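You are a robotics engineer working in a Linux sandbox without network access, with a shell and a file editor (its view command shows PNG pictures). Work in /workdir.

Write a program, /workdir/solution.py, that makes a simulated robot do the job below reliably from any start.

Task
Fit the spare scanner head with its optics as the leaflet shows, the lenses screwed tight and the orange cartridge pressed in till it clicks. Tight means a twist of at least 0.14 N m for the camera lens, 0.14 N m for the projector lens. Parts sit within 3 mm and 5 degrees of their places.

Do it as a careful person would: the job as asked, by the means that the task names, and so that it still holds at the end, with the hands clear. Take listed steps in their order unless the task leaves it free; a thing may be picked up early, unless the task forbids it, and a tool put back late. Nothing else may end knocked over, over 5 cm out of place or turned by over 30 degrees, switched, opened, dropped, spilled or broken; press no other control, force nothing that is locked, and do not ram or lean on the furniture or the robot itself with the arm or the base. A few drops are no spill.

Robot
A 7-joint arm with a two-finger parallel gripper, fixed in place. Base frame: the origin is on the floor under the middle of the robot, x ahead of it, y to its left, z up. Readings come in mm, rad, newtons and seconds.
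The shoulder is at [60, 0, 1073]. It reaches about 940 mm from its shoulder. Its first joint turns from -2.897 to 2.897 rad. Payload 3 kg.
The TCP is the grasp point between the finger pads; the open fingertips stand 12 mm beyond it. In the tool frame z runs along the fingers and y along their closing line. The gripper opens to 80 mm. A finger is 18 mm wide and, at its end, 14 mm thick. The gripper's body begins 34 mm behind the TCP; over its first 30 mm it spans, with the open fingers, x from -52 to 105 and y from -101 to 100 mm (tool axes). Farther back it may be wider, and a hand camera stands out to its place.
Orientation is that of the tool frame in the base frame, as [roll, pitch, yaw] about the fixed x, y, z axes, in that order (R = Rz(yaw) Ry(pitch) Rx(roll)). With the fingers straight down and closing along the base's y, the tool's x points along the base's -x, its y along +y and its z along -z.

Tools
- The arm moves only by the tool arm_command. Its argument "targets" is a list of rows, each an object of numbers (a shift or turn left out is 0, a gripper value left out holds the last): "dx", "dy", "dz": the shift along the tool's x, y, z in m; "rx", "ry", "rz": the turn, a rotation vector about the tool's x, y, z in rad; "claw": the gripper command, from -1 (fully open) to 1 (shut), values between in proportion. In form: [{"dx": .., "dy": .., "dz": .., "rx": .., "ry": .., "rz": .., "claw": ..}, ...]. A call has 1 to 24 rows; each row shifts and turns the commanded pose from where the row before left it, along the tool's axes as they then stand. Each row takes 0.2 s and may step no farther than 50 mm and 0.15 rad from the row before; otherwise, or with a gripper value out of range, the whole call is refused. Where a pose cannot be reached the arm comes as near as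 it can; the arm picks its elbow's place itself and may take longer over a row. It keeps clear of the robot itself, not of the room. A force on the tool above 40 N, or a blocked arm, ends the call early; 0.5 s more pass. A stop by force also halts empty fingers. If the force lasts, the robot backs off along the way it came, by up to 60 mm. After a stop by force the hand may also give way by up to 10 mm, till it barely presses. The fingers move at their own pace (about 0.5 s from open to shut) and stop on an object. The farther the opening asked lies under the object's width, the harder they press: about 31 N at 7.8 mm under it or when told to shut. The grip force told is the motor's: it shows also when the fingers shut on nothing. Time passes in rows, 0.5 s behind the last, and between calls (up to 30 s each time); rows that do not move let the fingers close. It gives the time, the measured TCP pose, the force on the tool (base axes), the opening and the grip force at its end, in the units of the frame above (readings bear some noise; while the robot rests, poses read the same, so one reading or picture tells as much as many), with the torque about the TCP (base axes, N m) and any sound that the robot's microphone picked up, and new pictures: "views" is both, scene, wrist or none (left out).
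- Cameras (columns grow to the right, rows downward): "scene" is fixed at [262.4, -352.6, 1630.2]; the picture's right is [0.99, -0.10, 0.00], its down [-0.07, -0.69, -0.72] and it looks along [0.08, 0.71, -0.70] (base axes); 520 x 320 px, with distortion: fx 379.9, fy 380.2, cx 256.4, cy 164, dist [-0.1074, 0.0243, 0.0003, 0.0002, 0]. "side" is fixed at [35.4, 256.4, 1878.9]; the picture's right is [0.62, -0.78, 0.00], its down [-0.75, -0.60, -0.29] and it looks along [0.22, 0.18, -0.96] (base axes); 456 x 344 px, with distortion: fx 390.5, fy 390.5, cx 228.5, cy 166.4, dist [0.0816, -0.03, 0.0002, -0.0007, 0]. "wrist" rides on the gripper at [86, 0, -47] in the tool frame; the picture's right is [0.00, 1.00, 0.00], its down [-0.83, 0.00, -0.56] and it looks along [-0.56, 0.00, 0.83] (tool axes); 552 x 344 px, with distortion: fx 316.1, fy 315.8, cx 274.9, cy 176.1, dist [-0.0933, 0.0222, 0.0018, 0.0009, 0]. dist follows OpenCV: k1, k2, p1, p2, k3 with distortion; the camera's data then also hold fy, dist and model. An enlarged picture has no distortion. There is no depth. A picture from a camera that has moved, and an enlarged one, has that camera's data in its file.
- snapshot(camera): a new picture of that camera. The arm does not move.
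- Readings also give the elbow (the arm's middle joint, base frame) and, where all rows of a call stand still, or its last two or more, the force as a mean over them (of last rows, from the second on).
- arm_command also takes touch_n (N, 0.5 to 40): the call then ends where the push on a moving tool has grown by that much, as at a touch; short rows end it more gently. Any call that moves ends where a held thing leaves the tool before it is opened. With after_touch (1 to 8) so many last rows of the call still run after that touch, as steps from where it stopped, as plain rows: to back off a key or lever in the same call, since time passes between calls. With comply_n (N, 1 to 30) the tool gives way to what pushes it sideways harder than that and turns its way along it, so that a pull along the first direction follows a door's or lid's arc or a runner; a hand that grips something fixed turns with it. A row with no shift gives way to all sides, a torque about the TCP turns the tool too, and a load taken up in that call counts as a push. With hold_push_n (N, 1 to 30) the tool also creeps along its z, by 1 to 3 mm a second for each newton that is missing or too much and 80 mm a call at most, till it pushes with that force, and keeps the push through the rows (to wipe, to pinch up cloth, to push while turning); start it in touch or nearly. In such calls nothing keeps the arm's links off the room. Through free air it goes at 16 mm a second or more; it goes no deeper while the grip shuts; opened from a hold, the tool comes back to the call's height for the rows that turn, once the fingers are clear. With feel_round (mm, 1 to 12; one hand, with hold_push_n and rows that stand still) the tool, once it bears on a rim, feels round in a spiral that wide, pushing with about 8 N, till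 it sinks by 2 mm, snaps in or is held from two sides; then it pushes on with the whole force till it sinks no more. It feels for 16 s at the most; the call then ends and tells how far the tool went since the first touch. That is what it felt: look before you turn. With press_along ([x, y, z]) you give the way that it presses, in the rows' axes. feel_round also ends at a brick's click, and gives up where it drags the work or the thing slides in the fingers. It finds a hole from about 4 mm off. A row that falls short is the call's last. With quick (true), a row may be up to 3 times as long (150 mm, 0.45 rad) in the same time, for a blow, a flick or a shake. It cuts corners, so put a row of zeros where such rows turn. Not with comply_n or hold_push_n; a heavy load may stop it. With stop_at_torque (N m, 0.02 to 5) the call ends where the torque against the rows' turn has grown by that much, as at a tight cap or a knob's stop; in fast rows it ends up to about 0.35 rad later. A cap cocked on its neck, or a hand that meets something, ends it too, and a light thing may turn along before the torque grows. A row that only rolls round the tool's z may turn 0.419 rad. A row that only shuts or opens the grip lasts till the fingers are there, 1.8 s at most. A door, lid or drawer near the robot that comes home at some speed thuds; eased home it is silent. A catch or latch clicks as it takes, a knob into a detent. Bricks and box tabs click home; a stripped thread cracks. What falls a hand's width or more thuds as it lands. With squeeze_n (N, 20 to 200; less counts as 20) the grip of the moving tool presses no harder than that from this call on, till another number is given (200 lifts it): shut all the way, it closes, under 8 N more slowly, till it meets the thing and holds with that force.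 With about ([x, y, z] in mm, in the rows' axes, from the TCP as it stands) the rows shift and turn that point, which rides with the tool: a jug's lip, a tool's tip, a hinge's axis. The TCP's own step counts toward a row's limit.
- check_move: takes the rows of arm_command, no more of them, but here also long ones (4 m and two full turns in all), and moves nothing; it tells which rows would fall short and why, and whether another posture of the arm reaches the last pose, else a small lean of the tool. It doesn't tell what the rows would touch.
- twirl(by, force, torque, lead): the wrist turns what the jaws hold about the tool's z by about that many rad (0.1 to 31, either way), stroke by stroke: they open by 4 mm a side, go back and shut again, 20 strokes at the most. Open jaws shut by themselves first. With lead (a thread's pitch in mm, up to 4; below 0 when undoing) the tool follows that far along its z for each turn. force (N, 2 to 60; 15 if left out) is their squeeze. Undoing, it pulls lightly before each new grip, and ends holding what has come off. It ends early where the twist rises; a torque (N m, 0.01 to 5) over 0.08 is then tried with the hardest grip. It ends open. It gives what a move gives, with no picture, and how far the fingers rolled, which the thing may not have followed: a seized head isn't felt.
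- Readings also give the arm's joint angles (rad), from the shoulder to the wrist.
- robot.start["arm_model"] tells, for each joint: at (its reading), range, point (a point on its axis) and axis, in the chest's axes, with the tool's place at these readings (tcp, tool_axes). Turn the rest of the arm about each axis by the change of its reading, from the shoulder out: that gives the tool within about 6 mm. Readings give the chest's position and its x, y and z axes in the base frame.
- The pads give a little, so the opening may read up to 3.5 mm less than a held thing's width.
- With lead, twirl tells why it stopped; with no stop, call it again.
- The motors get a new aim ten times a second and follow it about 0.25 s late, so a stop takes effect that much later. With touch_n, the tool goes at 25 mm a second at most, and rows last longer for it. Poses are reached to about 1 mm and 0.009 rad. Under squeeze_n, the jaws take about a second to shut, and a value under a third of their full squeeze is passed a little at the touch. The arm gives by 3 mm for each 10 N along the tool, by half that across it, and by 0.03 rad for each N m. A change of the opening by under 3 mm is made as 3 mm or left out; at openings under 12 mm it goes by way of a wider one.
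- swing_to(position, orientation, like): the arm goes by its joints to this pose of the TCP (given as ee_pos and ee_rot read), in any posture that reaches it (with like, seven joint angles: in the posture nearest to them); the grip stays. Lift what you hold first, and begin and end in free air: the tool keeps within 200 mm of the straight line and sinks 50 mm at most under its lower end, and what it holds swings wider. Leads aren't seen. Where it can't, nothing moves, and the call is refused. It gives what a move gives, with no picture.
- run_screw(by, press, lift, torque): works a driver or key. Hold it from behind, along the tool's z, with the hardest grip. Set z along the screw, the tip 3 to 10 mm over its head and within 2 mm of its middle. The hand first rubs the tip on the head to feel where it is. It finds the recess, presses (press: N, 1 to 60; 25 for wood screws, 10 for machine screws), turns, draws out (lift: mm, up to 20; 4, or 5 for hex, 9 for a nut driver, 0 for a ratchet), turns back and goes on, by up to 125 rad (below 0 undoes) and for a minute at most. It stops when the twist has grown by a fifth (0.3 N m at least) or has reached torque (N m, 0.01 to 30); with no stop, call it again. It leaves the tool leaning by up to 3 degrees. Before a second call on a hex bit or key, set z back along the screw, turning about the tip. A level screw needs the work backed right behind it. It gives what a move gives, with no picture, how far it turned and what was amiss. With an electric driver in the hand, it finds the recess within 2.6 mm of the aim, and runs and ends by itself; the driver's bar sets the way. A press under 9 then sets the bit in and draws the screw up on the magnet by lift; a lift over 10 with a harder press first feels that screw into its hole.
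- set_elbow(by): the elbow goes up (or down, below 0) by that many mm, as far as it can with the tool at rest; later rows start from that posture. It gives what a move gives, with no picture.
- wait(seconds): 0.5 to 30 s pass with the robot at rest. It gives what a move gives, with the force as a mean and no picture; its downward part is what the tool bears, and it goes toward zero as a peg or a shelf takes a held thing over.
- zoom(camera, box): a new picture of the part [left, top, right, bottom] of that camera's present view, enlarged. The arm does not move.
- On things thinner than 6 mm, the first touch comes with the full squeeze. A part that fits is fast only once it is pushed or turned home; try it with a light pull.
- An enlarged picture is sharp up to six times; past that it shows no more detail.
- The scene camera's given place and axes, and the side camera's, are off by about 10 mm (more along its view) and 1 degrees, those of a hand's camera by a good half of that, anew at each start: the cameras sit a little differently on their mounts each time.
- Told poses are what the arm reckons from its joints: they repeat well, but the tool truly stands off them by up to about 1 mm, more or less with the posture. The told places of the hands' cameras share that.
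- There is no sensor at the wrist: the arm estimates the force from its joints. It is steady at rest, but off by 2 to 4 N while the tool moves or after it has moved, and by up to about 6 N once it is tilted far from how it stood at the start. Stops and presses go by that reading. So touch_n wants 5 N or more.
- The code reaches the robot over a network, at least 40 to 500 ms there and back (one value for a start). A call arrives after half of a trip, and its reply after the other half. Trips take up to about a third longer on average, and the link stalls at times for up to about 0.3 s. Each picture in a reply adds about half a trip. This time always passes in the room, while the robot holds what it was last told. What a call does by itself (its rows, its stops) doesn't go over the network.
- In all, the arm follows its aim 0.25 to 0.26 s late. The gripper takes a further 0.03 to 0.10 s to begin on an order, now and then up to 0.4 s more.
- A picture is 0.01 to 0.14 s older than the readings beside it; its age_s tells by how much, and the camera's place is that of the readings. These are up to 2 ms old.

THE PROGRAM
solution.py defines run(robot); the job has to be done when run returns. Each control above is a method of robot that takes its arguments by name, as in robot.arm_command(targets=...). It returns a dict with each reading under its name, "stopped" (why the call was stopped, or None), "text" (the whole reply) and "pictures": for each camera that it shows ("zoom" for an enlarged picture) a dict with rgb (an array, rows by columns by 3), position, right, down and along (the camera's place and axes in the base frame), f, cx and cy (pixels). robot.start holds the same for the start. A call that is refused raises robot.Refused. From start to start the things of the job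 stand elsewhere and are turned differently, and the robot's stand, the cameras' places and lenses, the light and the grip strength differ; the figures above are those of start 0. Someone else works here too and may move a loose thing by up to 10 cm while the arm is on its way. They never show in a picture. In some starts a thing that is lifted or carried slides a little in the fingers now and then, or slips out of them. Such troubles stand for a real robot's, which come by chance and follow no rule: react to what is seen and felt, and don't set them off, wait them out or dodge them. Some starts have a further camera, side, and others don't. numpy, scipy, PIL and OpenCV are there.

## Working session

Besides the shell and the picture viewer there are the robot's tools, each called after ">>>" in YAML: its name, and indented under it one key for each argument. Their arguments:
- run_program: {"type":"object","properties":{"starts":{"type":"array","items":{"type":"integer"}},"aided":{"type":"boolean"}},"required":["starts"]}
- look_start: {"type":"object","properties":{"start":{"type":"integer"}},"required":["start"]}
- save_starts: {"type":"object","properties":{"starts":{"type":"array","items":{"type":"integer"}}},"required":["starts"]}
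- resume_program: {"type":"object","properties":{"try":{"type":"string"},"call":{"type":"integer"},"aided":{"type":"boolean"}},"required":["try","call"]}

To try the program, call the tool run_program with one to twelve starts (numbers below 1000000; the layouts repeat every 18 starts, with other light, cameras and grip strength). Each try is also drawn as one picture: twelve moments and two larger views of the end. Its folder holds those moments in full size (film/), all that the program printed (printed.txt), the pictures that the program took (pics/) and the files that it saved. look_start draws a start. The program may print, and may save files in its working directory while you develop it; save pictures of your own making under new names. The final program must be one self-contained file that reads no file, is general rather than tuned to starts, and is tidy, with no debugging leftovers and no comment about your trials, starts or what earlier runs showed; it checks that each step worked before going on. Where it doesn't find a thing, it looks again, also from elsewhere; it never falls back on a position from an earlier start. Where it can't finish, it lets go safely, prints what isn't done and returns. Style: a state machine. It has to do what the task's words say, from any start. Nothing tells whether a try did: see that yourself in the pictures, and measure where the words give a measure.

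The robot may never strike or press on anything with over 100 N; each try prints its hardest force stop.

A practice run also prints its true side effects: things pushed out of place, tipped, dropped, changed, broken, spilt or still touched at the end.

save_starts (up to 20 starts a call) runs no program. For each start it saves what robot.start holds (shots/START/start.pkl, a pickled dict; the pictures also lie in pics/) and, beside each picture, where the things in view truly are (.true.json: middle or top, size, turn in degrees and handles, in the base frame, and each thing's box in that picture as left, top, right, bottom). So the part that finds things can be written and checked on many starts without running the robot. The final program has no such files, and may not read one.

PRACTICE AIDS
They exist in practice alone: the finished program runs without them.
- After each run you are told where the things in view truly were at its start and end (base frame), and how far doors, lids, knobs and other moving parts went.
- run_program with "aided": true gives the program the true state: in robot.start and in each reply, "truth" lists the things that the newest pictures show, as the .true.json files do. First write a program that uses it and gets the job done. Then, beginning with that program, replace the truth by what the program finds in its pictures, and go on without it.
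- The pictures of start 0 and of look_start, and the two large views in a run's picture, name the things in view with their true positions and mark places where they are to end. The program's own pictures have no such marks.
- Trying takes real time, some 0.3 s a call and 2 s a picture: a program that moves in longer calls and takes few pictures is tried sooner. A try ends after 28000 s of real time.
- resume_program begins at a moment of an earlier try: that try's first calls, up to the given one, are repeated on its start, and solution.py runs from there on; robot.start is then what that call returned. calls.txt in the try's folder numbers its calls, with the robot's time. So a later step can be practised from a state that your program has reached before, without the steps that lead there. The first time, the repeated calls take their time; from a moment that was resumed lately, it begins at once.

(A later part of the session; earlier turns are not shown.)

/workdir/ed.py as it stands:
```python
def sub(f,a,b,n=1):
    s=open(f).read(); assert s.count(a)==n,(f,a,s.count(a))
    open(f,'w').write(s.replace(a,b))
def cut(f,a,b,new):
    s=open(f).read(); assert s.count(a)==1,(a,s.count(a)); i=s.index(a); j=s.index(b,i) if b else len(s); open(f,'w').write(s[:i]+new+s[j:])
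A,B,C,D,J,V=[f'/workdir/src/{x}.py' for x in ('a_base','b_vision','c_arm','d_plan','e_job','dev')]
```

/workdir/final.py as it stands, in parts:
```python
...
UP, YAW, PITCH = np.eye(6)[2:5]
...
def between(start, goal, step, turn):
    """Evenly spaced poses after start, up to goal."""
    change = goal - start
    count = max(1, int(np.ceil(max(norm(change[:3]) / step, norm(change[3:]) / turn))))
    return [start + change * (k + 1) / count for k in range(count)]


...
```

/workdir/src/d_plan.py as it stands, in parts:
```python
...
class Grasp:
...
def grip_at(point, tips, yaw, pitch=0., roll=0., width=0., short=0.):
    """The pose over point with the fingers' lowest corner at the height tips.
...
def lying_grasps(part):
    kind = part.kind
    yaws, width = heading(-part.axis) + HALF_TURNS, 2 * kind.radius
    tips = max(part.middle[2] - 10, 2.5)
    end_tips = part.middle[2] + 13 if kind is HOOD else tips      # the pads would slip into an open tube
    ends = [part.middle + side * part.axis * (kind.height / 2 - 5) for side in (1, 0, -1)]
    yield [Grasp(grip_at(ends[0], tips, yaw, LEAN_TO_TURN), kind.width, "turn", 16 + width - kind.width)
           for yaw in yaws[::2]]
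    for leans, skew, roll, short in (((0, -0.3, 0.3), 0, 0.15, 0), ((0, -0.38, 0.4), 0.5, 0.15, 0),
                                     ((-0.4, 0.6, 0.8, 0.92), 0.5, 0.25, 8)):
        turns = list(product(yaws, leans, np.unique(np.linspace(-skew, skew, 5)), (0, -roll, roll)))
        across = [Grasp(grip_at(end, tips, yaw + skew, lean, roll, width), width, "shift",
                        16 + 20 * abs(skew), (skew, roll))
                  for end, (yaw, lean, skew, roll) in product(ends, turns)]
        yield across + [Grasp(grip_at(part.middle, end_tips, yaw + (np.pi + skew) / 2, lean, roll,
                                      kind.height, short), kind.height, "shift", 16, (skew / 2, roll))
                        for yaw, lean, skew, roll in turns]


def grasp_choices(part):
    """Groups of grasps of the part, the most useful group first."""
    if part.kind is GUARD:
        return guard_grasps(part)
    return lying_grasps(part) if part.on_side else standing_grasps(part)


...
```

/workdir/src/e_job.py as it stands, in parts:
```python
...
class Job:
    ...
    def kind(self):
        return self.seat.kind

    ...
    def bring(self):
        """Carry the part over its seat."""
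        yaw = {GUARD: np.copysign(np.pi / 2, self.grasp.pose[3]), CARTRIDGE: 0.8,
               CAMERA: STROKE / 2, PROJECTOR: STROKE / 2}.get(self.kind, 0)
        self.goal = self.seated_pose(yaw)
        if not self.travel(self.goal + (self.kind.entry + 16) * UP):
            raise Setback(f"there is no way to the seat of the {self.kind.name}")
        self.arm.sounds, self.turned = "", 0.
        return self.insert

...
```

```bash
cd /workdir && for s in 123 111; do echo "=========== $s"; grep -n -B16 -A8 '!!' runs/028_start$s/trace.txt | cut -c1-200; done
```

```text
=========== 123
592-  #442 t653 n3 [-1.2 -64.9 185.1 | 0.003 -0.001 0.002] F[-2.1, 0.6, -2.3] Tz-0.11 w44.3 q7 -0.45   
593-== choose step 10 cpu 37
594-  #443 check every row is in reach
595-  #444 t657 n7 [84.0 -344.8 185.0 | 0.382 -0.398 -0.252] F[-0.9, 2.0, 1.1] Tz0.01 w54.3 q7 -1.46   
596-  #445 t658 n2 [84.2 -345.1 111.9 | 0.382 -0.400 -0.250] F[-0.3, 1.3, 1.8] Tz0.16 w54.3 q7 -1.51   
597-== sight step 10 cpu 39
598-  #446 t659 n1 [83.9 -344.7 111.3 | 0.380 -0.398 -0.252] F[-0.5, 1.1, 1.2] Tz-0.02 w54.3 q7 -1.51 {'views': 'wrist'}  
599-   track True 0.97 [-0.09 -0.13  0.  ]
600-  #447 t661 n2 [98.9 -323.0 57.9 | 0.380 -0.398 -0.252] F[0.1, 2.6, -0.2] Tz0.12 w54.3 q7 -1.52   
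601-  #448 t662 n1 [98.6 -322.5 58.2 | 0.380 -0.398 -0.252] F[0.3, 2.1, -0.6] Tz0.05 w54.3 q7 -1.52 {'views': 'wrist'}  
602-   track True 1.0 [-0.17  0.16  0.  ]
603-   target cartridge [ 115.85 -306.21   11.52] [-0.12  0.99  0.08] shift [ 108.4  -309.1    26.71    0.37   -0.4    -0.25] 38 16
604-== take step 10 cpu 40
605-  #449 t664 n9 [108.3 -308.7 26.6 | 0.371 -0.398 -0.252] F[-1.6, 3.8, 1.8] Tz-0.02 w54.3 q7 -1.51 {'touch_n': 8}  
606-  #450 t666 n1 [108.4 -309.1 26.1 | 0.371 -0.398 -0.252] F[-1.6, 2.4, 1.5] Tz-0.02 w0.0 q7 -1.51   
607-  #451 t667 n1 [108.3 -309.1 26.1 | 0.371 -0.398 -0.252] F[-1.6, 2.5, 1.5] Tz-0.01 w54.0 q7 -1.51   
608:   !! Setback('the fingers did not close on the cartridge')
609-== recover step 10 cpu 40
610-  #452 t668 n1 [108.3 -309.1 26.1 | 0.371 -0.398 -0.252] F[-1.6, 2.5, 1.5] Tz-0.01 w54.0 q7 -1.51   
611-  #453 t669 n3 [92.3 -331.2 79.4 | 0.371 -0.398 -0.252] F[-2.3, 2.9, 1.9] Tz-0.09 w54.0 q7 -1.52   
612-== survey step 10 cpu 40
613-  #454 check every row is in reach
614-  #455 t671 n5 [92.3 -331.4 270.4 | 0.370 -0.397 -0.250] F[-0.7, 2.2, 0.4] Tz-0.04 w54.0 q7 -1.37   
615-  #456 t673 n6 [-105.1 -300.6 270.0 | -0.000 0.145 -0.002] F[-0.5, 0.5, -0.2] Tz0.02 w54.0 q7 -0.84   
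616-  #457 t674 n1 [-104.9 -300.7 270.0 | 0.001 0.148 -0.004] F[-0.5, 0.4, -0.1] Tz0.0 w54.0 q7 -0.84 {'views': 'wrist'}  
--
631-== sight step 10 cpu 42
632-  #470 t693 n1 [72.6 -351.8 80.5 | -1.906 0.920 -0.248] F[-2.4, 1.2, 0.3] Tz-0.09 w45.1 q7 0.75 {'views': 'wrist'}  
633-   track True 0.83 [0.93 0.66 0.  ]
634-  #471 t695 n2 [101.2 -313.1 46.3 | -1.936 0.925 -0.250] F[-3.3, 1.7, 2.3] Tz-0.27 w45.1 q7 0.72   
635-  #472 t696 n1 [101.1 -312.9 46.1 | -1.937 0.925 -0.248] F[-3.4, 1.4, 2.2] Tz-0.26 w45.1 q7 0.72 {'views': 'wrist'}  
636-   track True 0.88 [ 0.27 -0.24  0.  ]
637-   target cartridge [ 120.56 -276.41   11.52] [0.11 0.99 0.08] shift [ 119.08 -290.28   24.85   -1.93    0.92   -0.25] 24 21.0
638-== take step 10 cpu 43
639-  #473 t698 n9 [119.3 -290.2 24.7 | -1.936 0.918 -0.240] F[-4.5, 1.9, 3.6] Tz-0.28 w45.1 q7 0.72 {'touch_n': 8}  
640-  #474 t699 n1 [119.1 -290.4 24.9 | -1.929 0.915 -0.248] F[-3.7, 2.1, 4.8] Tz-0.3 w18.4 q7 0.71   
641-  #475 t702 n11 [106.9 -306.5 58.7 | -1.930 0.915 -0.246] F[-3.0, 1.4, 3.3] Tz-0.16 w18.4 q7 0.73 {'touch_n': 8}  
642-   held [-2.11 -0.   19.28] [0.67 0.   0.74]
643-== set_down step 10 cpu 43
644-  #476 check every row is in reach
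645-  #477 t705 n1 [107.0 -306.6 59.5 | -1.930 0.915 -0.246] F[-3.1, 1.7, 3.1] Tz-0.23 w18.4 q7 0.73   
646-  #478 t707 n8 [-249.5 -305.7 58.1 | -1.923 0.920 -0.254] F[-3.7, 2.3, 2.4] Tz-0.24 w18.4 q7 0.11   
647:   !! Refused('row 1 steps farther than a row can; nothing moved')
648-== recover step 10 cpu 45
649-  #480 t708 n3 [-249.8 -305.7 118.4 | -1.925 0.918 -0.250] F[-2.6, 2.0, 1.3] Tz-0.28 w18.4 q7 0.18   
650-== set_down step 10 cpu 45
651-  #481 check every row is in reach
652-  #482 t712 n6 [-206.2 -311.3 118.4 | -1.180 0.918 -0.168] F[-1.2, 2.1, 1.1] Tz0.11 w18.4 q7 -0.07   
653-  #483 t714 n6 [-163.5 -316.3 118.6 | -0.423 0.923 -0.089] F[-4.6, 1.7, 1.6] Tz0.24 w18.4 q7 -0.47   
654-  #484 t716 n6 [-119.7 -320.3 119.2 | 0.326 0.920 -0.002] F[-2.7, 0.2, 1.1] Tz0.15 w18.1 q7 -0.74   
655-  #485 t717 n2 [-119.4 -320.2 60.2 | 0.323 0.920 -0.000] F[-4.4, 0.3, 1.8] Tz0.38 w18.1 q7 -0.70   
=========== 111
391-  #295 check every row is in reach
392-  #296 t537 n1 [-1.0 -67.6 132.7 | 1.201 0.065 0.004] F[-2.1, 0.1, 2.1] Tz-0.08 w47.7 q7 -1.35   
393-  #297 t538 n1 [-1.1 -68.1 132.6 | 1.203 -0.002 0.000] F[-1.5, -0.8, 3.0] Tz-0.08 w47.7 q7 -1.46   
394-  #298 t539 n1 [-0.8 -67.9 132.6 | 1.203 0.000 0.000] F[-1.8, -0.4, 2.7] Tz-0.08 w31.7 q7 -1.45   
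395-  #299 t542 n6 [-0.5 -67.6 120.1 | 1.203 -0.000 -0.002] F[-2.9, -1.3, 4.8] Tz0.09 w31.7 q7 -1.46 {'touch_n': 8} row 6: the force on the tool changed by as much as was asked; th 
396-== screw step 5 cpu 31
397-  #300 t543 n1 [-0.7 -67.7 124.8 | 1.203 0.000 0.000] F[-2.9, -1.1, 2.5] Tz-0.05 w31.7 q7 -1.46   
398-  #301 t544 n1 [-0.7 -67.7 124.9 | 1.203 0.000 0.000] F[-2.5, -1.2, 2.6] Tz-0.04 w47.7 q7 -1.46   
399-  #302 t545 n1 [-0.7 -67.6 124.9 | 1.194 -0.000 -0.001] F[-2.4, -0.9, 3.2] Tz0.01 w47.7 q7 -1.45   
400-  #303 t547 n6 [-1.3 -68.4 102.7 | 1.194 0.000 -0.003] F[-0.8, -1.4, 1.9] Tz0.08 w47.7 q7 -1.46 {'touch_n': 8}  
401-  #304 t549 n1 [-1.6 -68.1 102.8 | 1.194 -0.002 -0.003] F[-0.9, -1.5, 1.9] Tz0.1 w37.3 q7 -1.46   
402-  #305 t552 n6 [-1.7 -68.4 102.9 | -1.200 0.002 0.001] F[0.1, 0.6, 0.3] Tz0.05 w37.3 q7 0.74 {'stop_at_torque': 0.45}  
403-  #306 t553 n1 [-2.7 -68.8 103.0 | -1.200 0.000 0.001] F[-0.2, 0.4, 0.8] Tz0.08 w48.2 q7 0.74   
404-  #307 t556 n7 [-1.9 -68.4 102.6 | 1.210 0.004 0.001] F[0.2, -1.7, 1.9] Tz0.07 w48.2 q7 -1.46   
405-  #308 t557 n1 [-1.0 -68.5 101.7 | 1.201 0.003 -0.002] F[-0.2, -2.1, 2.1] Tz0.03 w48.2 q7 -1.45 {'touch_n': 8}  
406-  #309 t558 n1 [-1.1 -68.5 101.8 | 1.201 0.003 -0.000] F[-0.2, -1.9, 2.1] Tz0.03 w0.0 q7 -1.45   
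407:   !! Setback('the fingers did not close on the camera lens')
408-== recover step 5 cpu 31
409-  #310 t559 n1 [-1.1 -68.5 101.8 | 1.201 0.003 -0.000] F[-0.4, -2.0, 2.2] Tz0.02 w0.0 q7 -1.45   
410-  #311 t561 n3 [-1.8 -68.2 162.0 | 1.201 0.003 -0.000] F[-1.1, -0.2, 1.8] Tz-0.01 w0.0 q7 -1.43   
411-== probe step 5 cpu 31
412-  #312 check every row is in reach
413-  #313 t563 n1 [-1.9 -68.3 161.6 | 1.200 -0.005 0.004] F[-1.3, 0.2, 2.3] Tz-0.07 w0.0 q7 -1.44   
414-  #314 t564 n1 [-0.7 -68.1 133.4 | 1.201 -0.005 0.005] F[-0.5, -0.2, 0.9] Tz0.08 w0.0 q7 -1.45   
415-  #315 t565 n1 [-1.1 -67.9 132.9 | 1.193 -0.005 0.004] F[-0.9, -0.8, 0.4] Tz0.01 w32.0 q7 -1.44   
416-  #316 t567 n6 [-1.2 -67.9 112.2 | 1.198 0.000 -0.002] F[-1.1, -0.5, 1.6] Tz0.07 w32.0 q7 -1.45 {'touch_n': 8}  
417:   !! Setback('the camera lens is not in its seat')
418-== recover step 5 cpu 31
419-  #317 t568 n1 [-1.3 -67.9 112.4 | 1.198 -0.000 0.000] F[-1.0, -0.6, 1.6] Tz0.06 w32.0 q7 -1.45   
420-  #318 t570 n3 [-1.5 -67.8 171.8 | 1.198 0.000 -0.002] F[-0.5, 0.5, 1.0] Tz-0.04 w32.0 q7 -1.42   
421-== survey step 5 cpu 31
422-  #319 check every row is in reach
423-  #320 t572 n3 [-1.1 -67.8 270.2 | 1.198 -0.000 0.000] F[0.0, 0.6, 0.7] Tz-0.08 w32.0 q7 -1.40   
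424-  #321 t574 n5 [-52.8 -184.2 269.6 | 0.596 0.077 -0.003] F[-0.6, -1.0, 0.5] Tz-0.03 w32.0 q7 -0.98   
425-  #322 t577 n5 [-104.0 -299.3 270.2 | -0.000 0.150 0.004] F[-1.6, -0.2, 1.0] Tz-0.05 w32.0 q7 -0.63   
```

```bash
cd /workdir && sed -n 368,396p runs/028_start111/trace.txt | cut -c1-330; sed -n 425,470p runs/028_start111/trace.txt | grep -v "check every" | cut -c1-200; sed -n 655,700p runs/028_start123/trace.txt | grep -v "check every" | cut -c1-180
```

```text
  #280 t501 n2 [-105.1 455.0 81.0 | -0.003 0.000 -0.001] F[-0.7, 0.8, 0.4] Tz0.05 w54.4 q7 0.94   
  #281 t502 n1 [-105.4 454.7 80.9 | -0.003 0.000 -0.001] F[-1.3, 0.6, 0.0] Tz0.1 w54.4 q7 0.94 {'views': 'wrist'}  
   track True 1.0 [0.38 0.15 0.  ]
   target camera lens [-105.45  455.05   25.  ] [0. 0. 1.] fit [-105.45  455.05   44.5     0.      0.      0.  ] 38 16
== take step 5 cpu 31
  #282 t506 n10 [-106.1 454.8 44.7 | -0.001 0.000 -0.001] F[-0.8, 0.2, 0.2] Tz-0.05 w54.4 q7 0.96 {'touch_n': 8}  
  #283 t508 n1 [-105.8 454.9 44.9 | -0.001 0.000 0.002] F[-1.7, -0.5, 0.2] Tz-0.04 w37.3 q7 0.96   
  #284 t511 n12 [-105.8 454.6 89.2 | -0.003 -0.002 -0.001] F[-0.8, 0.2, -0.4] Tz-0.01 w36.7 q7 0.94 {'touch_n': 8}  
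   held [-0.35  0.   19.9 ] [-0.  0. -1.]
== bring step 5 cpu 31
  #285 check every row is in reach
  #286 t513 n1 [-106.2 454.2 123.1 | -0.003 0.000 -0.001] F[-1.9, 0.4, 0.1] Tz0.0 w36.7 q7 0.92   
  #287 t514 n1 [-109.2 454.7 124.0 | -0.003 -0.002 -0.001] F[-1.0, 1.0, 0.0] Tz0.03 w36.7 q7 0.93   
  #288 t516 n6 [-109.1 195.2 124.0 | 0.603 0.005 -0.001] F[-1.6, -1.2, -0.7] Tz0.04 w36.7 q7 -0.19   
  #289 t519 n6 [-108.5 -64.6 123.2 | 1.196 -0.002 -0.004] F[-0.9, -0.1, 0.3] Tz-0.05 w36.7 q7 -1.45   
  #290 t520 n3 [0.9 -65.7 125.6 | 1.201 0.006 -0.001] F[-6.1, -3.0, 6.7] Tz0.0 w36.7 q7 -1.44   
   goal [ -0.13 -65.33 102.9    1.2    0.     0.  ]
== insert step 5 cpu 31
  #291 t522 n7 [1.2 -65.2 124.1 | 1.205 0.002 0.004] F[-2.3, -1.6, -0.1] Tz0.05 w36.5 q7 -1.45 {'touch_n': 8} row 3: the force on the tool changed by as much as was asked; th 
  #292 t526 n3 [1.2 -66.9 112.1 | 1.201 0.033 -0.001] F[-1.3, -0.7, 0.1] Tz0.0 w36.7 q7 -1.40 {'hold_push_n': 12, 'feel_round': 3} row 3: it sank and bears again, or is held from two sides; the c ['the tool went since the first touch: [-0.1, -2.1, -6.6]']
  #293 t534 n3 [-1.2 -67.9 103.2 | 1.201 0.065 0.004] F[-1.6, -0.4, 4.0] Tz0.01 w36.7 q7 -1.36 {'hold_push_n': 12, 'feel_round': 3} row 3: it sank and bears again, or is held from two sides; the c ['the tool went since the first touch: [-2.4, -0.2, -7.7]']
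  #294 t536 n1 [-1.1 -67.8 103.1 | 1.201 0.065 0.004] F[-1.2, -0.3, 1.5] Tz0.01 w47.7 q7 -1.36   
== probe step 5 cpu 31
  #295 check every row is in reach
  #296 t537 n1 [-1.0 -67.6 132.7 | 1.201 0.065 0.004] F[-2.1, 0.1, 2.1] Tz-0.08 w47.7 q7 -1.35   
  #297 t538 n1 [-1.1 -68.1 132.6 | 1.203 -0.002 0.000] F[-1.5, -0.8, 3.0] Tz-0.08 w47.7 q7 -1.46   
  #298 t539 n1 [-0.8 -67.9 132.6 | 1.203 0.000 0.000] F[-1.8, -0.4, 2.7] Tz-0.08 w31.7 q7 -1.45   
  #299 t542 n6 [-0.5 -67.6 120.1 | 1.203 -0.000 -0.002] F[-2.9, -1.3, 4.8] Tz0.09 w31.7 q7 -1.46 {'touch_n': 8} row 6: the force on the tool changed by as much as was asked; th 
== screw step 5 cpu 31
  #322 t577 n5 [-104.0 -299.3 270.2 | -0.000 0.150 0.004] F[-1.6, -0.2, 1.0] Tz-0.05 w32.0 q7 -0.63   
  #323 t578 n1 [-104.0 -299.3 270.1 | -0.000 0.150 0.004] F[-1.7, -0.1, 0.9] Tz-0.04 w32.0 q7 -0.63 {'views': 'wrist'}  
  #325 t592 n7 [-105.2 -0.7 270.4 | -0.000 0.150 0.004] F[-0.8, -1.0, 1.7] Tz-0.03 w32.0 q7 -0.07   
  #326 t593 n1 [-105.1 -0.7 270.4 | -0.000 0.150 0.004] F[-0.4, -1.1, 1.4] Tz-0.03 w32.0 q7 -0.07   
  #327 t594 n1 [-105.1 -0.7 270.4 | -0.000 0.150 0.004] F[-0.7, -1.2, 1.8] Tz-0.04 w32.0 q7 -0.07 {'views': 'wrist'}  
  #329 t607 n7 [-105.8 300.1 271.4 | -0.001 0.150 0.000] F[-1.0, -0.7, 2.8] Tz-0.15 w32.0 q7 0.49   
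  #330 t608 n1 [-105.6 299.6 271.5 | -0.001 0.148 -0.004] F[-1.3, -0.6, 2.6] Tz-0.08 w32.0 q7 0.49   
  #331 t610 n1 [-105.5 299.7 270.5 | -0.001 0.148 -0.004] F[-1.1, 0.0, 2.4] Tz-0.04 w32.0 q7 0.49 {'views': 'wrist'}  
   loose [('guar', -124, 13), ('hood', 18, -265), ('hood', -105, -213), ('cart', 98, -286), ('came', -109, -86), ('hood', -78, -340)]
== choose step 5 cpu 56
  #333 t617 n5 [-116.1 114.6 270.3 | -0.652 0.079 -0.076] F[-1.1, 0.8, 1.3] Tz-0.02 w61.9 q7 0.67   
  #334 t619 n5 [-126.6 -70.3 270.4 | -1.303 0.003 -0.150] F[-0.3, -1.5, 1.7] Tz0.04 w61.9 q7 0.90   
  #335 t621 n4 [-126.9 -69.8 125.9 | -1.303 0.005 -0.152] F[-0.9, 0.7, -0.7] Tz0.04 w61.9 q7 0.73   
== sight step 5 cpu 56
  #336 t622 n1 [-127.2 -69.7 125.7 | -1.303 0.003 -0.150] F[-1.0, 0.8, -0.9] Tz0.04 w61.9 q7 0.73 {'views': 'wrist'}  
   track True 0.98 [-0.02 -0.81  0.  ]
  #337 t637 n2 [-119.3 -67.9 66.1 | -1.303 -0.010 -0.150] F[-0.5, -0.5, 0.8] Tz0.15 w61.9 q7 0.41   
  #338 t638 n1 [-119.4 -68.0 66.4 | -1.303 -0.012 -0.150] F[-0.4, -0.6, 0.7] Tz0.13 w61.9 q7 0.42 {'views': 'wrist'}  
   track True 1.0 [ 0.43 -1.2  -0.  ]
   target camera lens [-108.55  -87.88   23.  ] [ 0.26 -0.96  0.14] shift [-113.8   -68.29   30.5    -1.31   -0.05   -0.15] 46 16.0
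== take step 5 cpu 69
  #339 t641 n10 [-113.4 -68.8 31.2 | -1.310 -0.049 -0.151] F[-0.8, 1.4, 0.2] Tz0.08 w61.9 q7 0.32 {'touch_n': 8}  
  #340 t643 n1 [-113.4 -68.7 31.3 | -1.310 -0.049 -0.151] F[-0.7, 1.6, 0.4] Tz0.07 w45.4 q7 0.32   
  #341 t647 n12 [-117.8 -68.7 75.6 | -1.310 -0.047 -0.151] F[0.6, -0.1, -1.1] Tz-0.06 w45.4 q7 0.51 {'touch_n': 8}  
   held [-19.41   0.     9.15] [-1.    0.   -0.09]
== set_down step 5 cpu 69
  #343 t650 n5 [-151.4 -281.3 75.9 | -1.923 -0.044 -0.002] F[-0.9, -0.8, 1.1] Tz0.01 w45.4 q7 0.90   
  #344 t651 n1 [-150.8 -279.9 69.0 | -1.921 -0.044 -0.004] F[-1.5, -0.6, 0.0] Tz0.01 w45.4 q7 0.89   
  #345 t654 n12 [-150.6 -279.7 30.4 | -1.921 -0.042 -0.002] F[-0.3, 1.2, 1.5] Tz0.05 w45.4 q7 0.80 {'touch_n': 8} row 12: the force on the tool changed by as much as was asked; t 
  #346 t656 n1 [-150.6 -279.9 30.5 | -1.919 -0.047 0.001] F[-0.3, 0.0, 1.1] Tz-0.01 w62.3 q7 0.80   
  #347 t657 n2 [-150.9 -279.8 80.7 | -1.919 -0.047 0.001] F[-0.8, -0.7, 0.7] Tz-0.16 w62.3 q7 0.92   
== choose step 5 cpu 70
  #349 t659 n1 [-150.8 -279.4 115.7 | -1.919 -0.047 0.002] F[-1.3, -0.7, -0.5] Tz-0.07 w62.3 q7 1.03   
  #350 t661 n6 [-156.6 -297.8 116.0 | -1.136 -0.129 0.002] F[0.8, 0.5, 0.9] Tz-0.09 w62.3 q7 0.25   
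  #351 t663 n6 [-163.2 -315.1 115.2 | -0.342 -0.213 -0.001] F[-0.4, 0.0, 1.1] Tz0.0 w62.3 q7 -0.93   
  #352 t665 n6 [-169.8 -332.6 115.3 | 0.442 -0.295 -0.002] F[0.8, 1.4, 1.3] Tz-0.11 w62.3 q7 -1.90   
  #353 t667 n6 [-175.8 -350.3 115.9 | 1.217 -0.382 -0.004] F[-1.1, 1.1, 2.3] Tz-0.04 w62.3 q7 -2.50   
== sight step 5 cpu 70
  #354 t669 n1 [-175.9 -350.5 116.0 | 1.215 -0.381 -0.002] F[-0.3, 0.7, 1.7] Tz0.03 w62.3 q7 -2.50 {'views': 'wrist'}  
   track True 0.85 [-2.53 -1.56  0.  ]
   target camera lens [-159.31 -300.17   23.  ] [-0.34 -0.92 -0.19] turn [-166.39 -319.39   23.56    1.22   -0.57   -0.  ] 38 24
  #485 t717 n2 [-119.4 -320.2 60.2 | 0.323 0.920 -0.000] F[-4.4, 0.3, 1.8] Tz0.38 w18.1 q7 -0.70   
  #486 t720 n12 [-120.3 -320.3 25.7 | 0.314 0.919 0.011] F[-1.9, -0.2, 2.4] Tz0.14 w18.1 q7 -0.67 {'touch_n': 8} row 11: the force on the tool changed by as much as was asked; t 
  #487 t721 n1 [-120.3 -320.3 25.7 | 0.314 0.919 0.011] F[-1.8, -0.6, 1.4] Tz0.12 w45.1 q7 -0.67   
  #488 t722 n2 [-120.4 -320.9 74.6 | 0.315 0.918 0.009] F[-2.4, -1.6, 1.4] Tz-0.02 w45.1 q7 -0.70   
== choose step 10 cpu 46
  #490 t724 n1 [-120.0 -320.3 105.3 | 0.314 0.920 0.011] F[-3.8, -0.1, 0.5] Tz0.17 w40.2 q7 -0.72   
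  #491 t725 n5 [-149.7 -329.8 104.4 | 0.323 0.272 0.007] F[-2.0, 1.2, -1.3] Tz-0.06 w40.2 q7 -1.01   
  #492 t727 n5 [-179.6 -340.6 106.1 | 0.319 -0.380 -0.002] F[0.7, 2.4, 0.0] Tz-0.07 w40.2 q7 -1.87   
== sight step 10 cpu 46
  #493 t728 n1 [-180.2 -340.7 105.6 | 0.315 -0.379 -0.006] F[0.6, 2.5, 0.0] Tz-0.13 w40.2 q7 -1.87 {'views': 'wrist'}  
   track True 1.0 [-0.52 -4.6  -0.  ]
  #494 t730 n2 [-157.3 -342.4 50.5 | 0.476 -0.379 -0.018] F[-1.5, 1.7, 1.1] Tz0.01 w40.2 q7 -1.97   
  #495 t730 n1 [-157.6 -341.9 50.7 | 0.478 -0.379 -0.016] F[-1.3, 1.5, 1.0] Tz0.09 w40.2 q7 -1.97 {'views': 'wrist'}  
   track True 1.0 [ 0.87  0.33 -0.  ]
   target cartridge [-132.97 -328.76   11.52] [-0.88 -0.47  0.08] turn [-145.25 -335.38   16.97    0.48   -0.38   -0.01] 24 16
== take step 10 cpu 47
  #496 t733 n10 [-145.0 -335.3 17.6 | 0.487 -0.388 -0.018] F[-1.9, 2.9, 2.0] Tz-0.11 w40.2 q7 -1.99 {'touch_n': 8}  
  #497 t734 n1 [-145.0 -335.2 17.5 | 0.487 -0.388 -0.018] F[-1.8, 2.9, 2.1] Tz-0.1 w22.4 q7 -1.99   
  #498 t737 n11 [-152.3 -339.9 59.7 | 0.487 -0.379 -0.018] F[-0.4, 4.2, 1.2] Tz-0.15 w22.4 q7 -1.96 {'touch_n': 8}  
   held [-10.48  -0.    10.64] [ 0.9  -0.   -0.44]
== set_down step 10 cpu 47
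  #500 t738 n1 [-152.3 -339.6 69.1 | 0.487 -0.379 -0.016] F[-1.1, 2.7, 1.4] Tz-0.12 w22.4 q7 -1.95   
  #501 t741 n7 [-151.7 -309.9 69.4 | -0.080 0.334 -0.013] F[0.4, 3.0, -1.1] Tz0.32 w22.4 q7 -0.73   
  #502 t743 n7 [-149.7 -279.2 69.0 | -0.632 1.038 -0.023] F[-2.2, 0.0, 1.6] Tz0.13 w22.4 q7 -0.31   
  #503 t746 n12 [-149.7 -280.8 33.5 | -0.632 1.037 -0.021] F[-3.8, 1.6, 3.8] Tz0.46 w22.4 q7 -0.30 {'touch_n': 8} row 11: the force on the tool changed by as much as was asked; t 
  #504 t747 n1 [-150.0 -280.1 33.6 | -0.641 1.037 -0.021] F[-3.6, 1.2, 2.8] Tz0.3 w39.4 q7 -0.29   
  #505 t748 n2 [-150.3 -280.2 83.0 | -0.642 1.037 -0.021] F[-3.2, 0.5, 0.5] Tz0.11 w39.4 q7 -0.30   
== choose step 10 cpu 47
  #507 t750 n2 [-150.1 -279.7 132.7 | -0.640 1.035 -0.021] F[-3.8, 0.4, 1.1] Tz-0.04 w39.4 q7 -0.31   
  #508 t752 n5 [-151.0 -278.1 133.4 | -0.316 0.518 -0.009] F[-2.0, 0.8, -0.2] Tz0.14 w39.4 q7 -0.48   
  #509 t753 n5 [-153.1 -277.9 132.8 | -0.003 0.002 0.002] F[-0.2, 0.9, 0.4] Tz0.06 w39.4 q7 -0.97   
== sight step 10 cpu 48
  #510 t754 n1 [-152.7 -277.4 132.6 | -0.005 0.003 0.002] F[-0.3, 1.1, 0.7] Tz0.07 w39.4 q7 -0.97 {'views': 'wrist'}  
   track True 1.0 [ 0.73 -1.07  0.  ]
  #511 t756 n2 [-151.8 -278.8 73.7 | 0.005 0.004 0.002] F[-0.5, 0.3, 2.2] Tz0.14 w39.4 q7 -1.03   
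  #512 t757 n1 [-152.0 -278.7 73.8 | 0.005 0.004 0.002] F[-0.6, 0.6, 2.6] Tz0.11 w39.4 q7 -1.03 {'views': 'wrist'}  
   track True 1.0 [0.22 0.17 0.  ]
   target cartridge [-152.04 -278.47   19.  ] [0. 0. 1.] fit [-152.04 -278.47   38.      0.      0.      0.  ] 24 16
== take step 10 cpu 49
  #513 t760 n9 [-152.3 -278.4 38.2 | -0.003 0.003 0.002] F[-1.8, 2.1, 2.1] Tz0.2 w39.4 q7 -1.04 {'touch_n': 8}  
  #514 t761 n1 [-152.4 -278.3 38.2 | -0.003 0.003 0.002] F[-1.9, 2.1, 2.1] Tz0.21 w22.4 q7 -1.04   
  #515 t764 n12 [-152.2 -278.8 82.5 | -0.003 0.003 0.002] F[-0.9, 0.5, -1.5] Tz0.07 w22.4 q7 -1.01 {'touch_n': 8}  
   held [-0.36  0.   19.2 ] [-0.  0. -1.]
```

```bash
cd /workdir && for s in 122 124 125 113; do echo "=========== $s"; grep -v "check every" runs/028_start$s/trace.txt | grep -n -B9 -A1 '!!'  | cut -c1-170; done
```

```text
=========== 122
136-   track True 1.0 [0.17 0.16 0.  ]
137-   target camera lens [-88.31 275.19  25.  ] [0. 0. 1.] fit [-88.31 275.19  44.5    0.     0.     0.  ] 38 16
138-== take step 2 cpu 25
139-  #105 t182 n10 [-88.6 275.2 44.8 | -0.001 -0.004 -0.002] F[-0.3, 0.0, -0.1] Tz0.12 w54.1 q7 0.58 {'touch_n': 8}  
140-  #106 t184 n1 [-88.6 274.9 44.8 | -0.003 -0.003 -0.002] F[-0.2, -0.2, -0.2] Tz0.12 w37.2 q7 0.58   
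141-  #107 t187 n12 [-88.5 275.4 88.6 | -0.001 -0.002 -0.002] F[-0.4, -0.8, -2.0] Tz-0.1 w37.2 q7 0.56 {'touch_n': 8}  
142-   held [-0.33  0.   19.8 ] [-0.  0. -1.]
143-== set_down step 2 cpu 25
144-  #109 t189 n2 [-59.8 239.6 89.2 | 0.001 0.006 0.004] F[-1.0, -0.3, -0.8] Tz0.06 w0.0 q7 0.48  row 2: the held thing left the tool; the commanded pose is now t 
145:   !! Setback('the arm was stopped: stopped in row 2: the held thing left the tool; the commanded pose is now the measured one')
146-== recover step 2 cpu 25
=========== 124
615-   target cartridge [-100.22 -304.15   11.52] [ 0.78 -0.62  0.08] turn [ -89.33 -312.88   16.98    2.47   -0.38   -0.  ] 24 16
616-== take step 10 cpu 43
617-  #488 t786 n9 [-89.3 -313.7 16.6 | 2.463 -0.384 0.002] F[1.1, -1.4, 0.2] Tz0.07 w40.3 q7 -3.10 {'touch_n': 8}  
618-  #489 t787 n1 [-89.3 -313.5 16.7 | 2.463 -0.375 -0.000] F[0.9, 1.4, -0.1] Tz0.06 w22.9 q7 -3.09   
619-  #490 t791 n12 [-82.5 -318.5 59.6 | 2.469 -0.379 0.002] F[1.2, 0.4, -0.4] Tz-0.09 w22.9 q7 -3.11 {'touch_n': 8}  
620-   held [-11.42  -0.    10.14] [ 0.9  -0.   -0.44]
621-== set_down step 10 cpu 43
622-  #492 t792 n1 [-82.5 -318.5 69.9 | 2.469 -0.379 0.002] F[-1.0, -1.6, -1.6] Tz-0.2 w22.9 q7 -3.11   
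623-  #493 t794 n7 [-87.0 -314.9 70.0 | 2.094 -0.207 0.002] F[-0.9, 0.2, -1.7] Tz-0.06 w0.0 q7 -2.84  row 4: the held thing left the tool; the commanded pose is now t 
624:   !! Setback('the arm was stopped: stopped in row 4: the held thing left the tool; the commanded pose is now the measured one')
625-== recover step 10 cpu 43
=========== 125
80-   target filter [-21.19 260.34   9.  ] [0. 0. 1.] fit [-21.19 260.34  22.    -0.56  -0.    -0.  ] 25 16
81-== take step 1 cpu 14
82-  #63 t109 n9 [-21.6 260.3 21.4 | -0.559 0.002 0.001] F[-0.2, 1.3, 0.1] Tz0.21 w40.7 q7 1.06 {'touch_n': 8}  
83-  #64 t110 n1 [-21.5 260.4 21.7 | -0.559 -0.007 0.004] F[-0.3, 0.6, 0.2] Tz0.17 w24.2 q7 1.07   
84-  #65 t113 n12 [-21.4 260.5 67.5 | -0.559 0.000 -0.001] F[0.3, 2.2, -3.4] Tz0.13 w24.2 q7 1.06 {'touch_n': 8}  
85-   held [-0.3  0.  12.7] [-0.  0. -1.]
86-== bring step 1 cpu 14
87-  #67 t115 n1 [-21.8 260.0 100.2 | -0.559 0.002 0.002] F[0.2, -0.3, 0.1] Tz0.09 w24.2 q7 1.07   
88-  #68 t116 n2 [-110.7 260.6 101.2 | -0.559 -0.004 -0.006] F[0.3, 0.7, -0.4] Tz0.19 w0.0 q7 1.17  row 2: the held thing left the tool; the commanded pose is now t 
89:   !! Setback('the arm was stopped: stopped in row 2: the held thing left the tool; the commanded pose is now the measured one')
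90-== recover step 1 cpu 14
--
417-  #336 t587 n1 [1.1 319.2 80.6 | 0.002 -0.002 0.002] F[0.9, 0.6, 1.9] Tz0.23 w54.3 q7 0.33 {'views': 'wrist'}  
418-   track True 1.0 [ 0.05 -0.07  0.  ]
419-   target camera lens [  1.01 319.89  25.  ] [0. 0. 1.] fit [  1.01 319.89  44.5    0.     0.     0.  ] 38 16
420-== take step 5 cpu 49
421-  #337 t591 n10 [1.0 319.8 44.5 | 0.002 -0.002 0.002] F[0.1, 0.9, 0.2] Tz0.13 w54.3 q7 0.32 {'touch_n': 8}  
422-  #338 t592 n1 [0.7 320.0 44.5 | -0.006 0.002 -0.004] F[0.2, 1.3, -0.1] Tz0.14 w37.4 q7 0.32   
423-  #339 t594 n12 [1.7 320.2 78.8 | 0.001 0.000 -0.004] F[0.4, 0.8, -1.1] Tz0.27 w0.0 q7 0.32 {'touch_n': 8} row 10: the held thing left the tool; the commanded pose is
424-  #340 t596 n3 [1.1 319.2 89.3 | 0.003 0.000 -0.004] F[1.0, -0.2, -0.6] Tz0.25 w0.0 q7 0.33 {'touch_n': 13}  
425-  #341 t597 n1 [1.2 319.2 89.0 | 0.003 0.002 -0.004] F[1.1, -0.2, -0.6] Tz0.24 w53.7 q7 0.33   
426:   !! Setback('the camera lens did not come along')
427-== recover step 5 cpu 49
=========== 113
110-== take step 2 cpu 19
111-  #83 t128 n9 [22.9 289.6 21.3 | -0.956 0.005 0.002] F[0.4, 1.2, 1.8] Tz-0.01 w41.0 q7 1.22 {'touch_n': 8}  
112-  #84 t129 n1 [22.9 289.3 21.3 | -0.956 -0.004 0.001] F[0.1, 1.3, 1.4] Tz0.06 w23.9 q7 1.22   
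113-  #85 t132 n12 [23.1 289.1 66.8 | -0.965 -0.003 0.002] F[-0.7, 0.1, -0.5] Tz-0.08 w23.9 q7 1.23 {'touch_n': 8}  
114-   held [-0.12  0.   12.3 ] [-0. -0. -1.]
115-== bring step 2 cpu 19
116-  #87 t134 n1 [22.2 289.0 99.9 | -0.965 -0.002 0.002] F[0.0, 0.3, -0.1] Tz-0.02 w23.9 q7 1.24   
117-  #88 t135 n3 [-110.0 289.7 100.9 | -0.965 -0.003 0.002] F[0.9, 1.6, 0.6] Tz-0.12 w23.9 q7 1.31   
118-  #89 t137 n8 [-110.0 118.8 100.8 | -0.501 0.003 -0.006] F[-0.5, 1.2, 1.2] Tz-0.03 w0.0 q7 0.58  row 4: the held thing left the tool; the commanded pose is now t 
119:   !! Setback('the arm was stopped: stopped in row 4: the held thing left the tool; the commanded pose is now the measured one')
120-== recover step 2 cpu 19
--
260-  #208 t312 n2 [3.7 217.9 81.4 | -0.562 -0.001 -0.002] F[0.0, 0.7, 0.2] Tz0.0 w54.0 q7 0.79   
261-  #209 t313 n1 [3.0 218.6 80.4 | -0.562 -0.001 -0.001] F[-0.2, 1.0, 0.4] Tz-0.04 w54.0 q7 0.79 {'views': 'wrist'}  
262-   track True 1.0 [ 0.67 -0.17  0.  ]
263-   target projector lens [  3.87 217.74  25.  ] [0. 0. 1.] fit [  3.87 217.74  44.5   -0.56  -0.    -0.  ] 38 16
264-== take step 4 cpu 34
265-  #210 t316 n10 [4.0 217.9 44.5 | -0.562 -0.001 -0.001] F[0.8, 0.0, 1.4] Tz0.08 w54.0 q7 0.79 {'touch_n': 8}  
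266-  #211 t318 n1 [3.7 218.1 44.2 | -0.562 0.000 -0.001] F[-0.8, -0.4, 2.2] Tz0.05 w37.6 q7 0.78   
267-  #212 t320 n12 [4.0 217.9 86.6 | -0.562 -0.003 -0.002] F[0.1, 0.5, -0.6] Tz-0.15 w0.0 q7 0.78 {'touch_n': 8} row 12: the held thing left the tool; the commanded pose
268-  #213 t322 n1 [3.8 217.9 86.4 | -0.562 -0.001 -0.002] F[0.2, 0.5, -0.6] Tz-0.15 w53.6 q7 0.78   
269:   !! Setback('the projector lens did not come along')
270-== recover step 4 cpu 34
--
757-== take step 10 cpu 207
758-  #595 t1029 n10 [-138.3 -218.0 17.1 | 2.192 -0.377 0.003] F[0.5, 1.5, 1.4] Tz0.19 w40.7 q7 -2.88 {'touch_n': 8}  
759-  #596 t1030 n1 [-138.3 -218.0 17.1 | 2.189 -0.375 -0.007] F[0.3, 1.1, 0.8] Tz0.22 w22.8 q7 -2.88   
760-  #597 t1033 n12 [-132.8 -225.3 59.9 | 2.192 -0.384 0.000] F[-0.8, 1.3, -0.6] Tz0.05 w22.8 q7 -2.87 {'touch_n': 8}  
761-   held [-10.85   0.    10.34] [ 0.9  -0.   -0.44]
762-== set_down step 10 cpu 207
763-  #599 t1035 n1 [-133.2 -225.0 69.1 | 2.192 -0.384 0.000] F[0.4, 0.5, -0.9] Tz-0.05 w22.8 q7 -2.86   
764-  #600 t1037 n7 [-136.9 -219.2 69.7 | 1.401 -0.024 -0.002] F[0.2, 0.4, 0.3] Tz0.02 w22.8 q7 -2.10   
765-  #601 t1039 n7 [-141.7 -212.5 69.4 | 0.614 0.332 0.006] F[0.0, 0.7, 0.3] Tz-0.13 w0.0 q7 -1.10  row 7: the held thing left the tool; the commanded pose is now t 
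766:   !! Setback('the arm was stopped: stopped in row 7: the held thing left the tool; the commanded pose is now the measured one')
767-== recover step 10 cpu 207
```

```bash
cd /workdir && python3 - <<'E'
from ed import *
sub(A,"""    change = goal - start
    count = max(1, int(np.ceil(max(norm(change[:3]) / step, norm(change[3:]) / turn))))
""","""    change = goal - start
    angle = np.hypot(change[4], abs(change[3]) + abs(change[5]))
    count = max(1, int(np.ceil(max(norm(change[:3]) / step, angle / turn))))
""")
sub(J,"self.goal + (self.kind.entry + 16) * UP","self.goal + (self.kind.entry + 28) * UP")
E
grep -n " 51[0-9]\.\| 52[0-9]\.\| 53[0-9]\.\| 54[0-9]\.\| 55[0-9]\." runs/028_start111/calls.txt | cut -c1-150 | head -40; head -3 runs/028_start111/calls.txt | cut -c1-200
```

```text
284:284 510.8 s arm_command
285:285 511.4 s check_move
286:286 512.6 s arm_command
287:287 513.7 s arm_command
288:288 516.0 s arm_command
289:289 518.9 s arm_command
290:290 520.5 s arm_command
291:291 522.0 s arm_command
292:292 525.7 s arm_command
293:293 534.2 s arm_command
294:294 535.6 s arm_command
295:295 536.0 s check_move
296:296 537.2 s arm_command
297:297 538.3 s arm_command
298:298 539.4 s arm_command
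299:299 541.6 s arm_command
300:300 542.7 s arm_command
301:301 543.8 s arm_command
302:302 545.0 s arm_command
303:303 547.1 s arm_command
304:304 549.0 s arm_command
305:305 551.9 s arm_command
306:306 553.2 s arm_command
307:307 555.5 s arm_command
308:308 556.7 s arm_command
309:309 558.2 s arm_command
310:310 559.4 s arm_command
1 1.4 s arm_command
2 3.3 s arm_command
3 4.5 s arm_command
```

```bash
cd /workdir && cat > solution.py <<'E'
import numpy as np, pickle
from scipy.spatial.transform import Rotation
def run(robot):
    def show(tag, r):
        print(tag, r['ee_pos'], r['width'], r['ft_force'], [(t['name'][:6], t['centre'], t['tilt']) for t in r.get('truth', []) if abs(t['centre'][0] - 550) < 130 and abs(t['centre'][1] + 100) < 50 and 'head' not in t['name']])
    def cmd(tag, rows, **k): show(tag, robot.arm_command(targets=rows, views='wrist', **k))
    cmd('start', [{}])
    cmd('close', [{'claw': 1}])
    for k in range(3): cmd('turn', [{'rz': 0.4}] * 2)
    cmd('open', [{'claw': -0.2}])
    for k in range(3): cmd('back', [{'rz': -0.4}] * 2)
E
```

```text
(no output)
```

>>> resume_program:
  try: "028_start111"
  call: 303
  aided: true

```text
start 111: the program ran to its end; ended at 562 s after 9 calls; force stops 0; side effects: none; picture: runs/029_start111/film.png
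truly, at the start (base frame, mm): blue filter middle [678.0, 237.0, 749.0], turned -121.0 degrees; lens hood middle [471.0, -375.0, 754.0], turned -115.0 degrees; blue filter middle [516.0, 402.0, 749.0], turned 135.0 degrees; lens hood middle [445.0, -248.0, 754.0], turned 39.0 degrees; blue filter middle [553.0, 297.0, 749.0], turned 169.0 degrees; lens hood middle [567.0, -300.0, 754.0], turned 94.0 degrees; yellow lens guard middle [426.0, -21.0, 752.0], turned -81.0 degrees; camera lens middle [389.0, 325.0, 765.0], turned -132.0 degrees; projector lens middle [460.0, 196.0, 765.0], turned -118.0 degrees; camera lens middle [444.0, 420.0, 765.0], turned 132.0 degrees; drying cartridge middle [647.0, -320.0, 751.0], turned -65.0 degrees; leaflet middle [691.0, -35.0, 958.0], turned -90.0 degrees; spare scanner head middle [550.0, -35.0, 773.0], turned -90.0 degrees
truly, at the end (base frame, mm): blue filter middle [550.0, -100.0, 804.0], turned -155.0 degrees; lens hood middle [471.0, -375.0, 754.0], turned -115.0 degrees; blue filter middle [550.0, -10.0, 804.0], turned 135.0 degrees; lens hood middle [445.0, -248.0, 754.0], turned 39.0 degrees; blue filter middle [549.0, 80.0, 804.0], turned 170.0 degrees; lens hood middle [567.0, -300.0, 754.0], turned 94.0 degrees; yellow lens guard middle [426.0, -21.0, 752.0], turned -81.0 degrees; camera lens middle [550.0, 80.0, 820.0], turned -64.0 degrees; projector lens middle [550.0, -10.0, 820.0], turned -45.0 degrees; camera lens middle [480.0, -74.0, 763.0], turned -168.0 degrees; drying cartridge middle [647.0, -320.0, 751.0], turned -65.0 degrees; spare scanner head middle [550.0, -35.0, 773.0], turned -90.0 degrees; leaflet middle [691.0, -35.0, 958.0], turned -90.0 degrees
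start [548.4, -103.2, 843.2] 47.7 [-0.8, -1.6, 1.9] [('blue f', [550.0, -100.0, 804.0], 0), ('camera', [535.0, -125.0, 826.0], 68)]
close [548.3, -102.6, 843.4] 37.1 [-1.3, 1.2, 3.1] [('blue f', [550.0, -100.0, 804.0], 0), ('camera', [538.0, -125.0, 827.0], 67)]
turn [548.6, -103.5, 843.0] 37.1 [-1.4, -2.1, 1.1] [('blue f', [550.0, -100.0, 804.0], 0), ('camera', [525.0, -112.0, 827.0], 67)]
turn [547.5, -103.3, 843.4] 37.1 [-4.9, -2.3, 4.6] [('blue f', [550.0, -100.0, 804.0], 0), ('camera', [526.0, -92.0, 827.0], 68)]
turn [548.5, -102.6, 843.0] 37.1 [-2.8, 0.5, 3.4] [('blue f', [550.0, -100.0, 804.0], 0), ('camera', [541.0, -78.0, 829.0], 73)]
open [548.4, -104.4, 843.1] 48.1 [-1.4, -0.1, 1.5] [('blue f', [550.0, -100.0, 804.0], 0), ('camera', [538.0, -76.0, 826.0], 65)]
back [548.3, -104.3, 842.9] 48.1 [-1.6, 1.4, 0.5] [('blue f', [550.0, -100.0, 804.0], 0), ('camera', [489.0, -91.0, 812.0], 95)]
back [548.3, -103.8, 842.4] 48.1 [-0.2, -1.1, 1.7] [('blue f', [550.0, -100.0, 804.0], 0), ('camera', [480.0, -74.0, 763.0], 90)]
back [548.4, -103.8, 843.0] 48.1 [-1.4, 0.4, 2.7] [('blue f', [550.0, -100.0, 804.0], 0), ('camera', [480.0, -74.0, 763.0], 90)]
```

```bash
cd /workdir && python3 - <<'E'
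from ed import *
cut(D,"        yield across + [Grasp(grip_at(part.middle, end_tips","\n\ndef grasp_choices","""        endwise = [Grasp(grip_at(part.middle, end_tips, yaw + np.pi / 2 + skew, lean, roll, kind.height, short),
                         kind.height, "shift", 16 + 0.75 * width * abs(skew), (skew, roll))
                   for yaw, lean, skew, roll in turns]
        yield across + endwise
""")
E
sed -n '/^def lying_grasps/,/^def grasp_choices/p' src/d_plan.py; for k in 15 16 3 14; do echo $k; done | xargs -P 2 -I{} sh -c 'python3 plan_test.py {} | grep cart'
```

```text
def lying_grasps(part):
    kind = part.kind
    yaws, width = heading(-part.axis) + HALF_TURNS, 2 * kind.radius
    tips = max(part.middle[2] - 10, 2.5)
    end_tips = part.middle[2] + 13 if kind is HOOD else tips      # the pads would slip into an open tube
    ends = [part.middle + side * part.axis * (kind.height / 2 - 5) for side in (1, 0, -1)]
    yield [Grasp(grip_at(ends[0], tips, yaw, LEAN_TO_TURN), kind.width, "turn", 16 + width - kind.width)
           for yaw in yaws[::2]]
    for leans, skew, roll, short in (((0, -0.3, 0.3), 0, 0.15, 0), ((0, -0.38, 0.4), 0.5, 0.15, 0),
                                     ((-0.4, 0.6, 0.8, 0.92), 0.5, 0.25, 8)):
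        turns = list(product(yaws, leans, np.unique(np.linspace(-skew, skew, 5)), (0, -roll, roll)))
        across = [Grasp(grip_at(end, tips, yaw + skew, lean, roll, width), width, "shift",
                        16 + 20 * abs(skew), (skew, roll))
                  for end, (yaw, lean, skew, roll) in product(ends, turns)]
        endwise = [Grasp(grip_at(part.middle, end_tips, yaw + np.pi / 2 + skew, lean, roll, kind.height, short),
                         kind.height, "shift", 16 + 0.75 * width * abs(skew), (skew, roll))
                   for yaw, lean, skew, roll in turns]
        yield across + endwise


def grasp_choices(part):
   cart[ 115. -307.] shift [ 0.37 -0.4  -0.25] w38+20 room 10  -> [   0. -320.] 0.0
   cart[   8. -318.] turn [-1.57 -0.38  0.  ] w24+16 room 10  -> [ -90. -280.] -1.3
   cart[ 103. -245.] shift [-2.18  0.92  0.25] w38+25 room 8  -> [ -60. -400.] 0.6
   cart[ -68. -401.] turn [-0.93 -0.38  0.  ] w24+16 room 10  -> [-120. -320.] -1.0
   cart[  97. -285.] shift [0.94 0.   0.15] w38+25 room 7  -> [   0. -360.] 1.0
   cart[   0. -360.] turn [-0.61 -0.38  0.  ] w24+16 room 10  -> [ -60. -320.] -0.6
   cart[-84. -36.] shift [-0.52 -0.3  -0.15] w38+16 room 9  -> [-150. -120.] 2.6
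   cart[-150. -120.] turn [ 0.99 -0.38  0.  ] w24+16 room 10  -> [-150. -200.] -1.0
```

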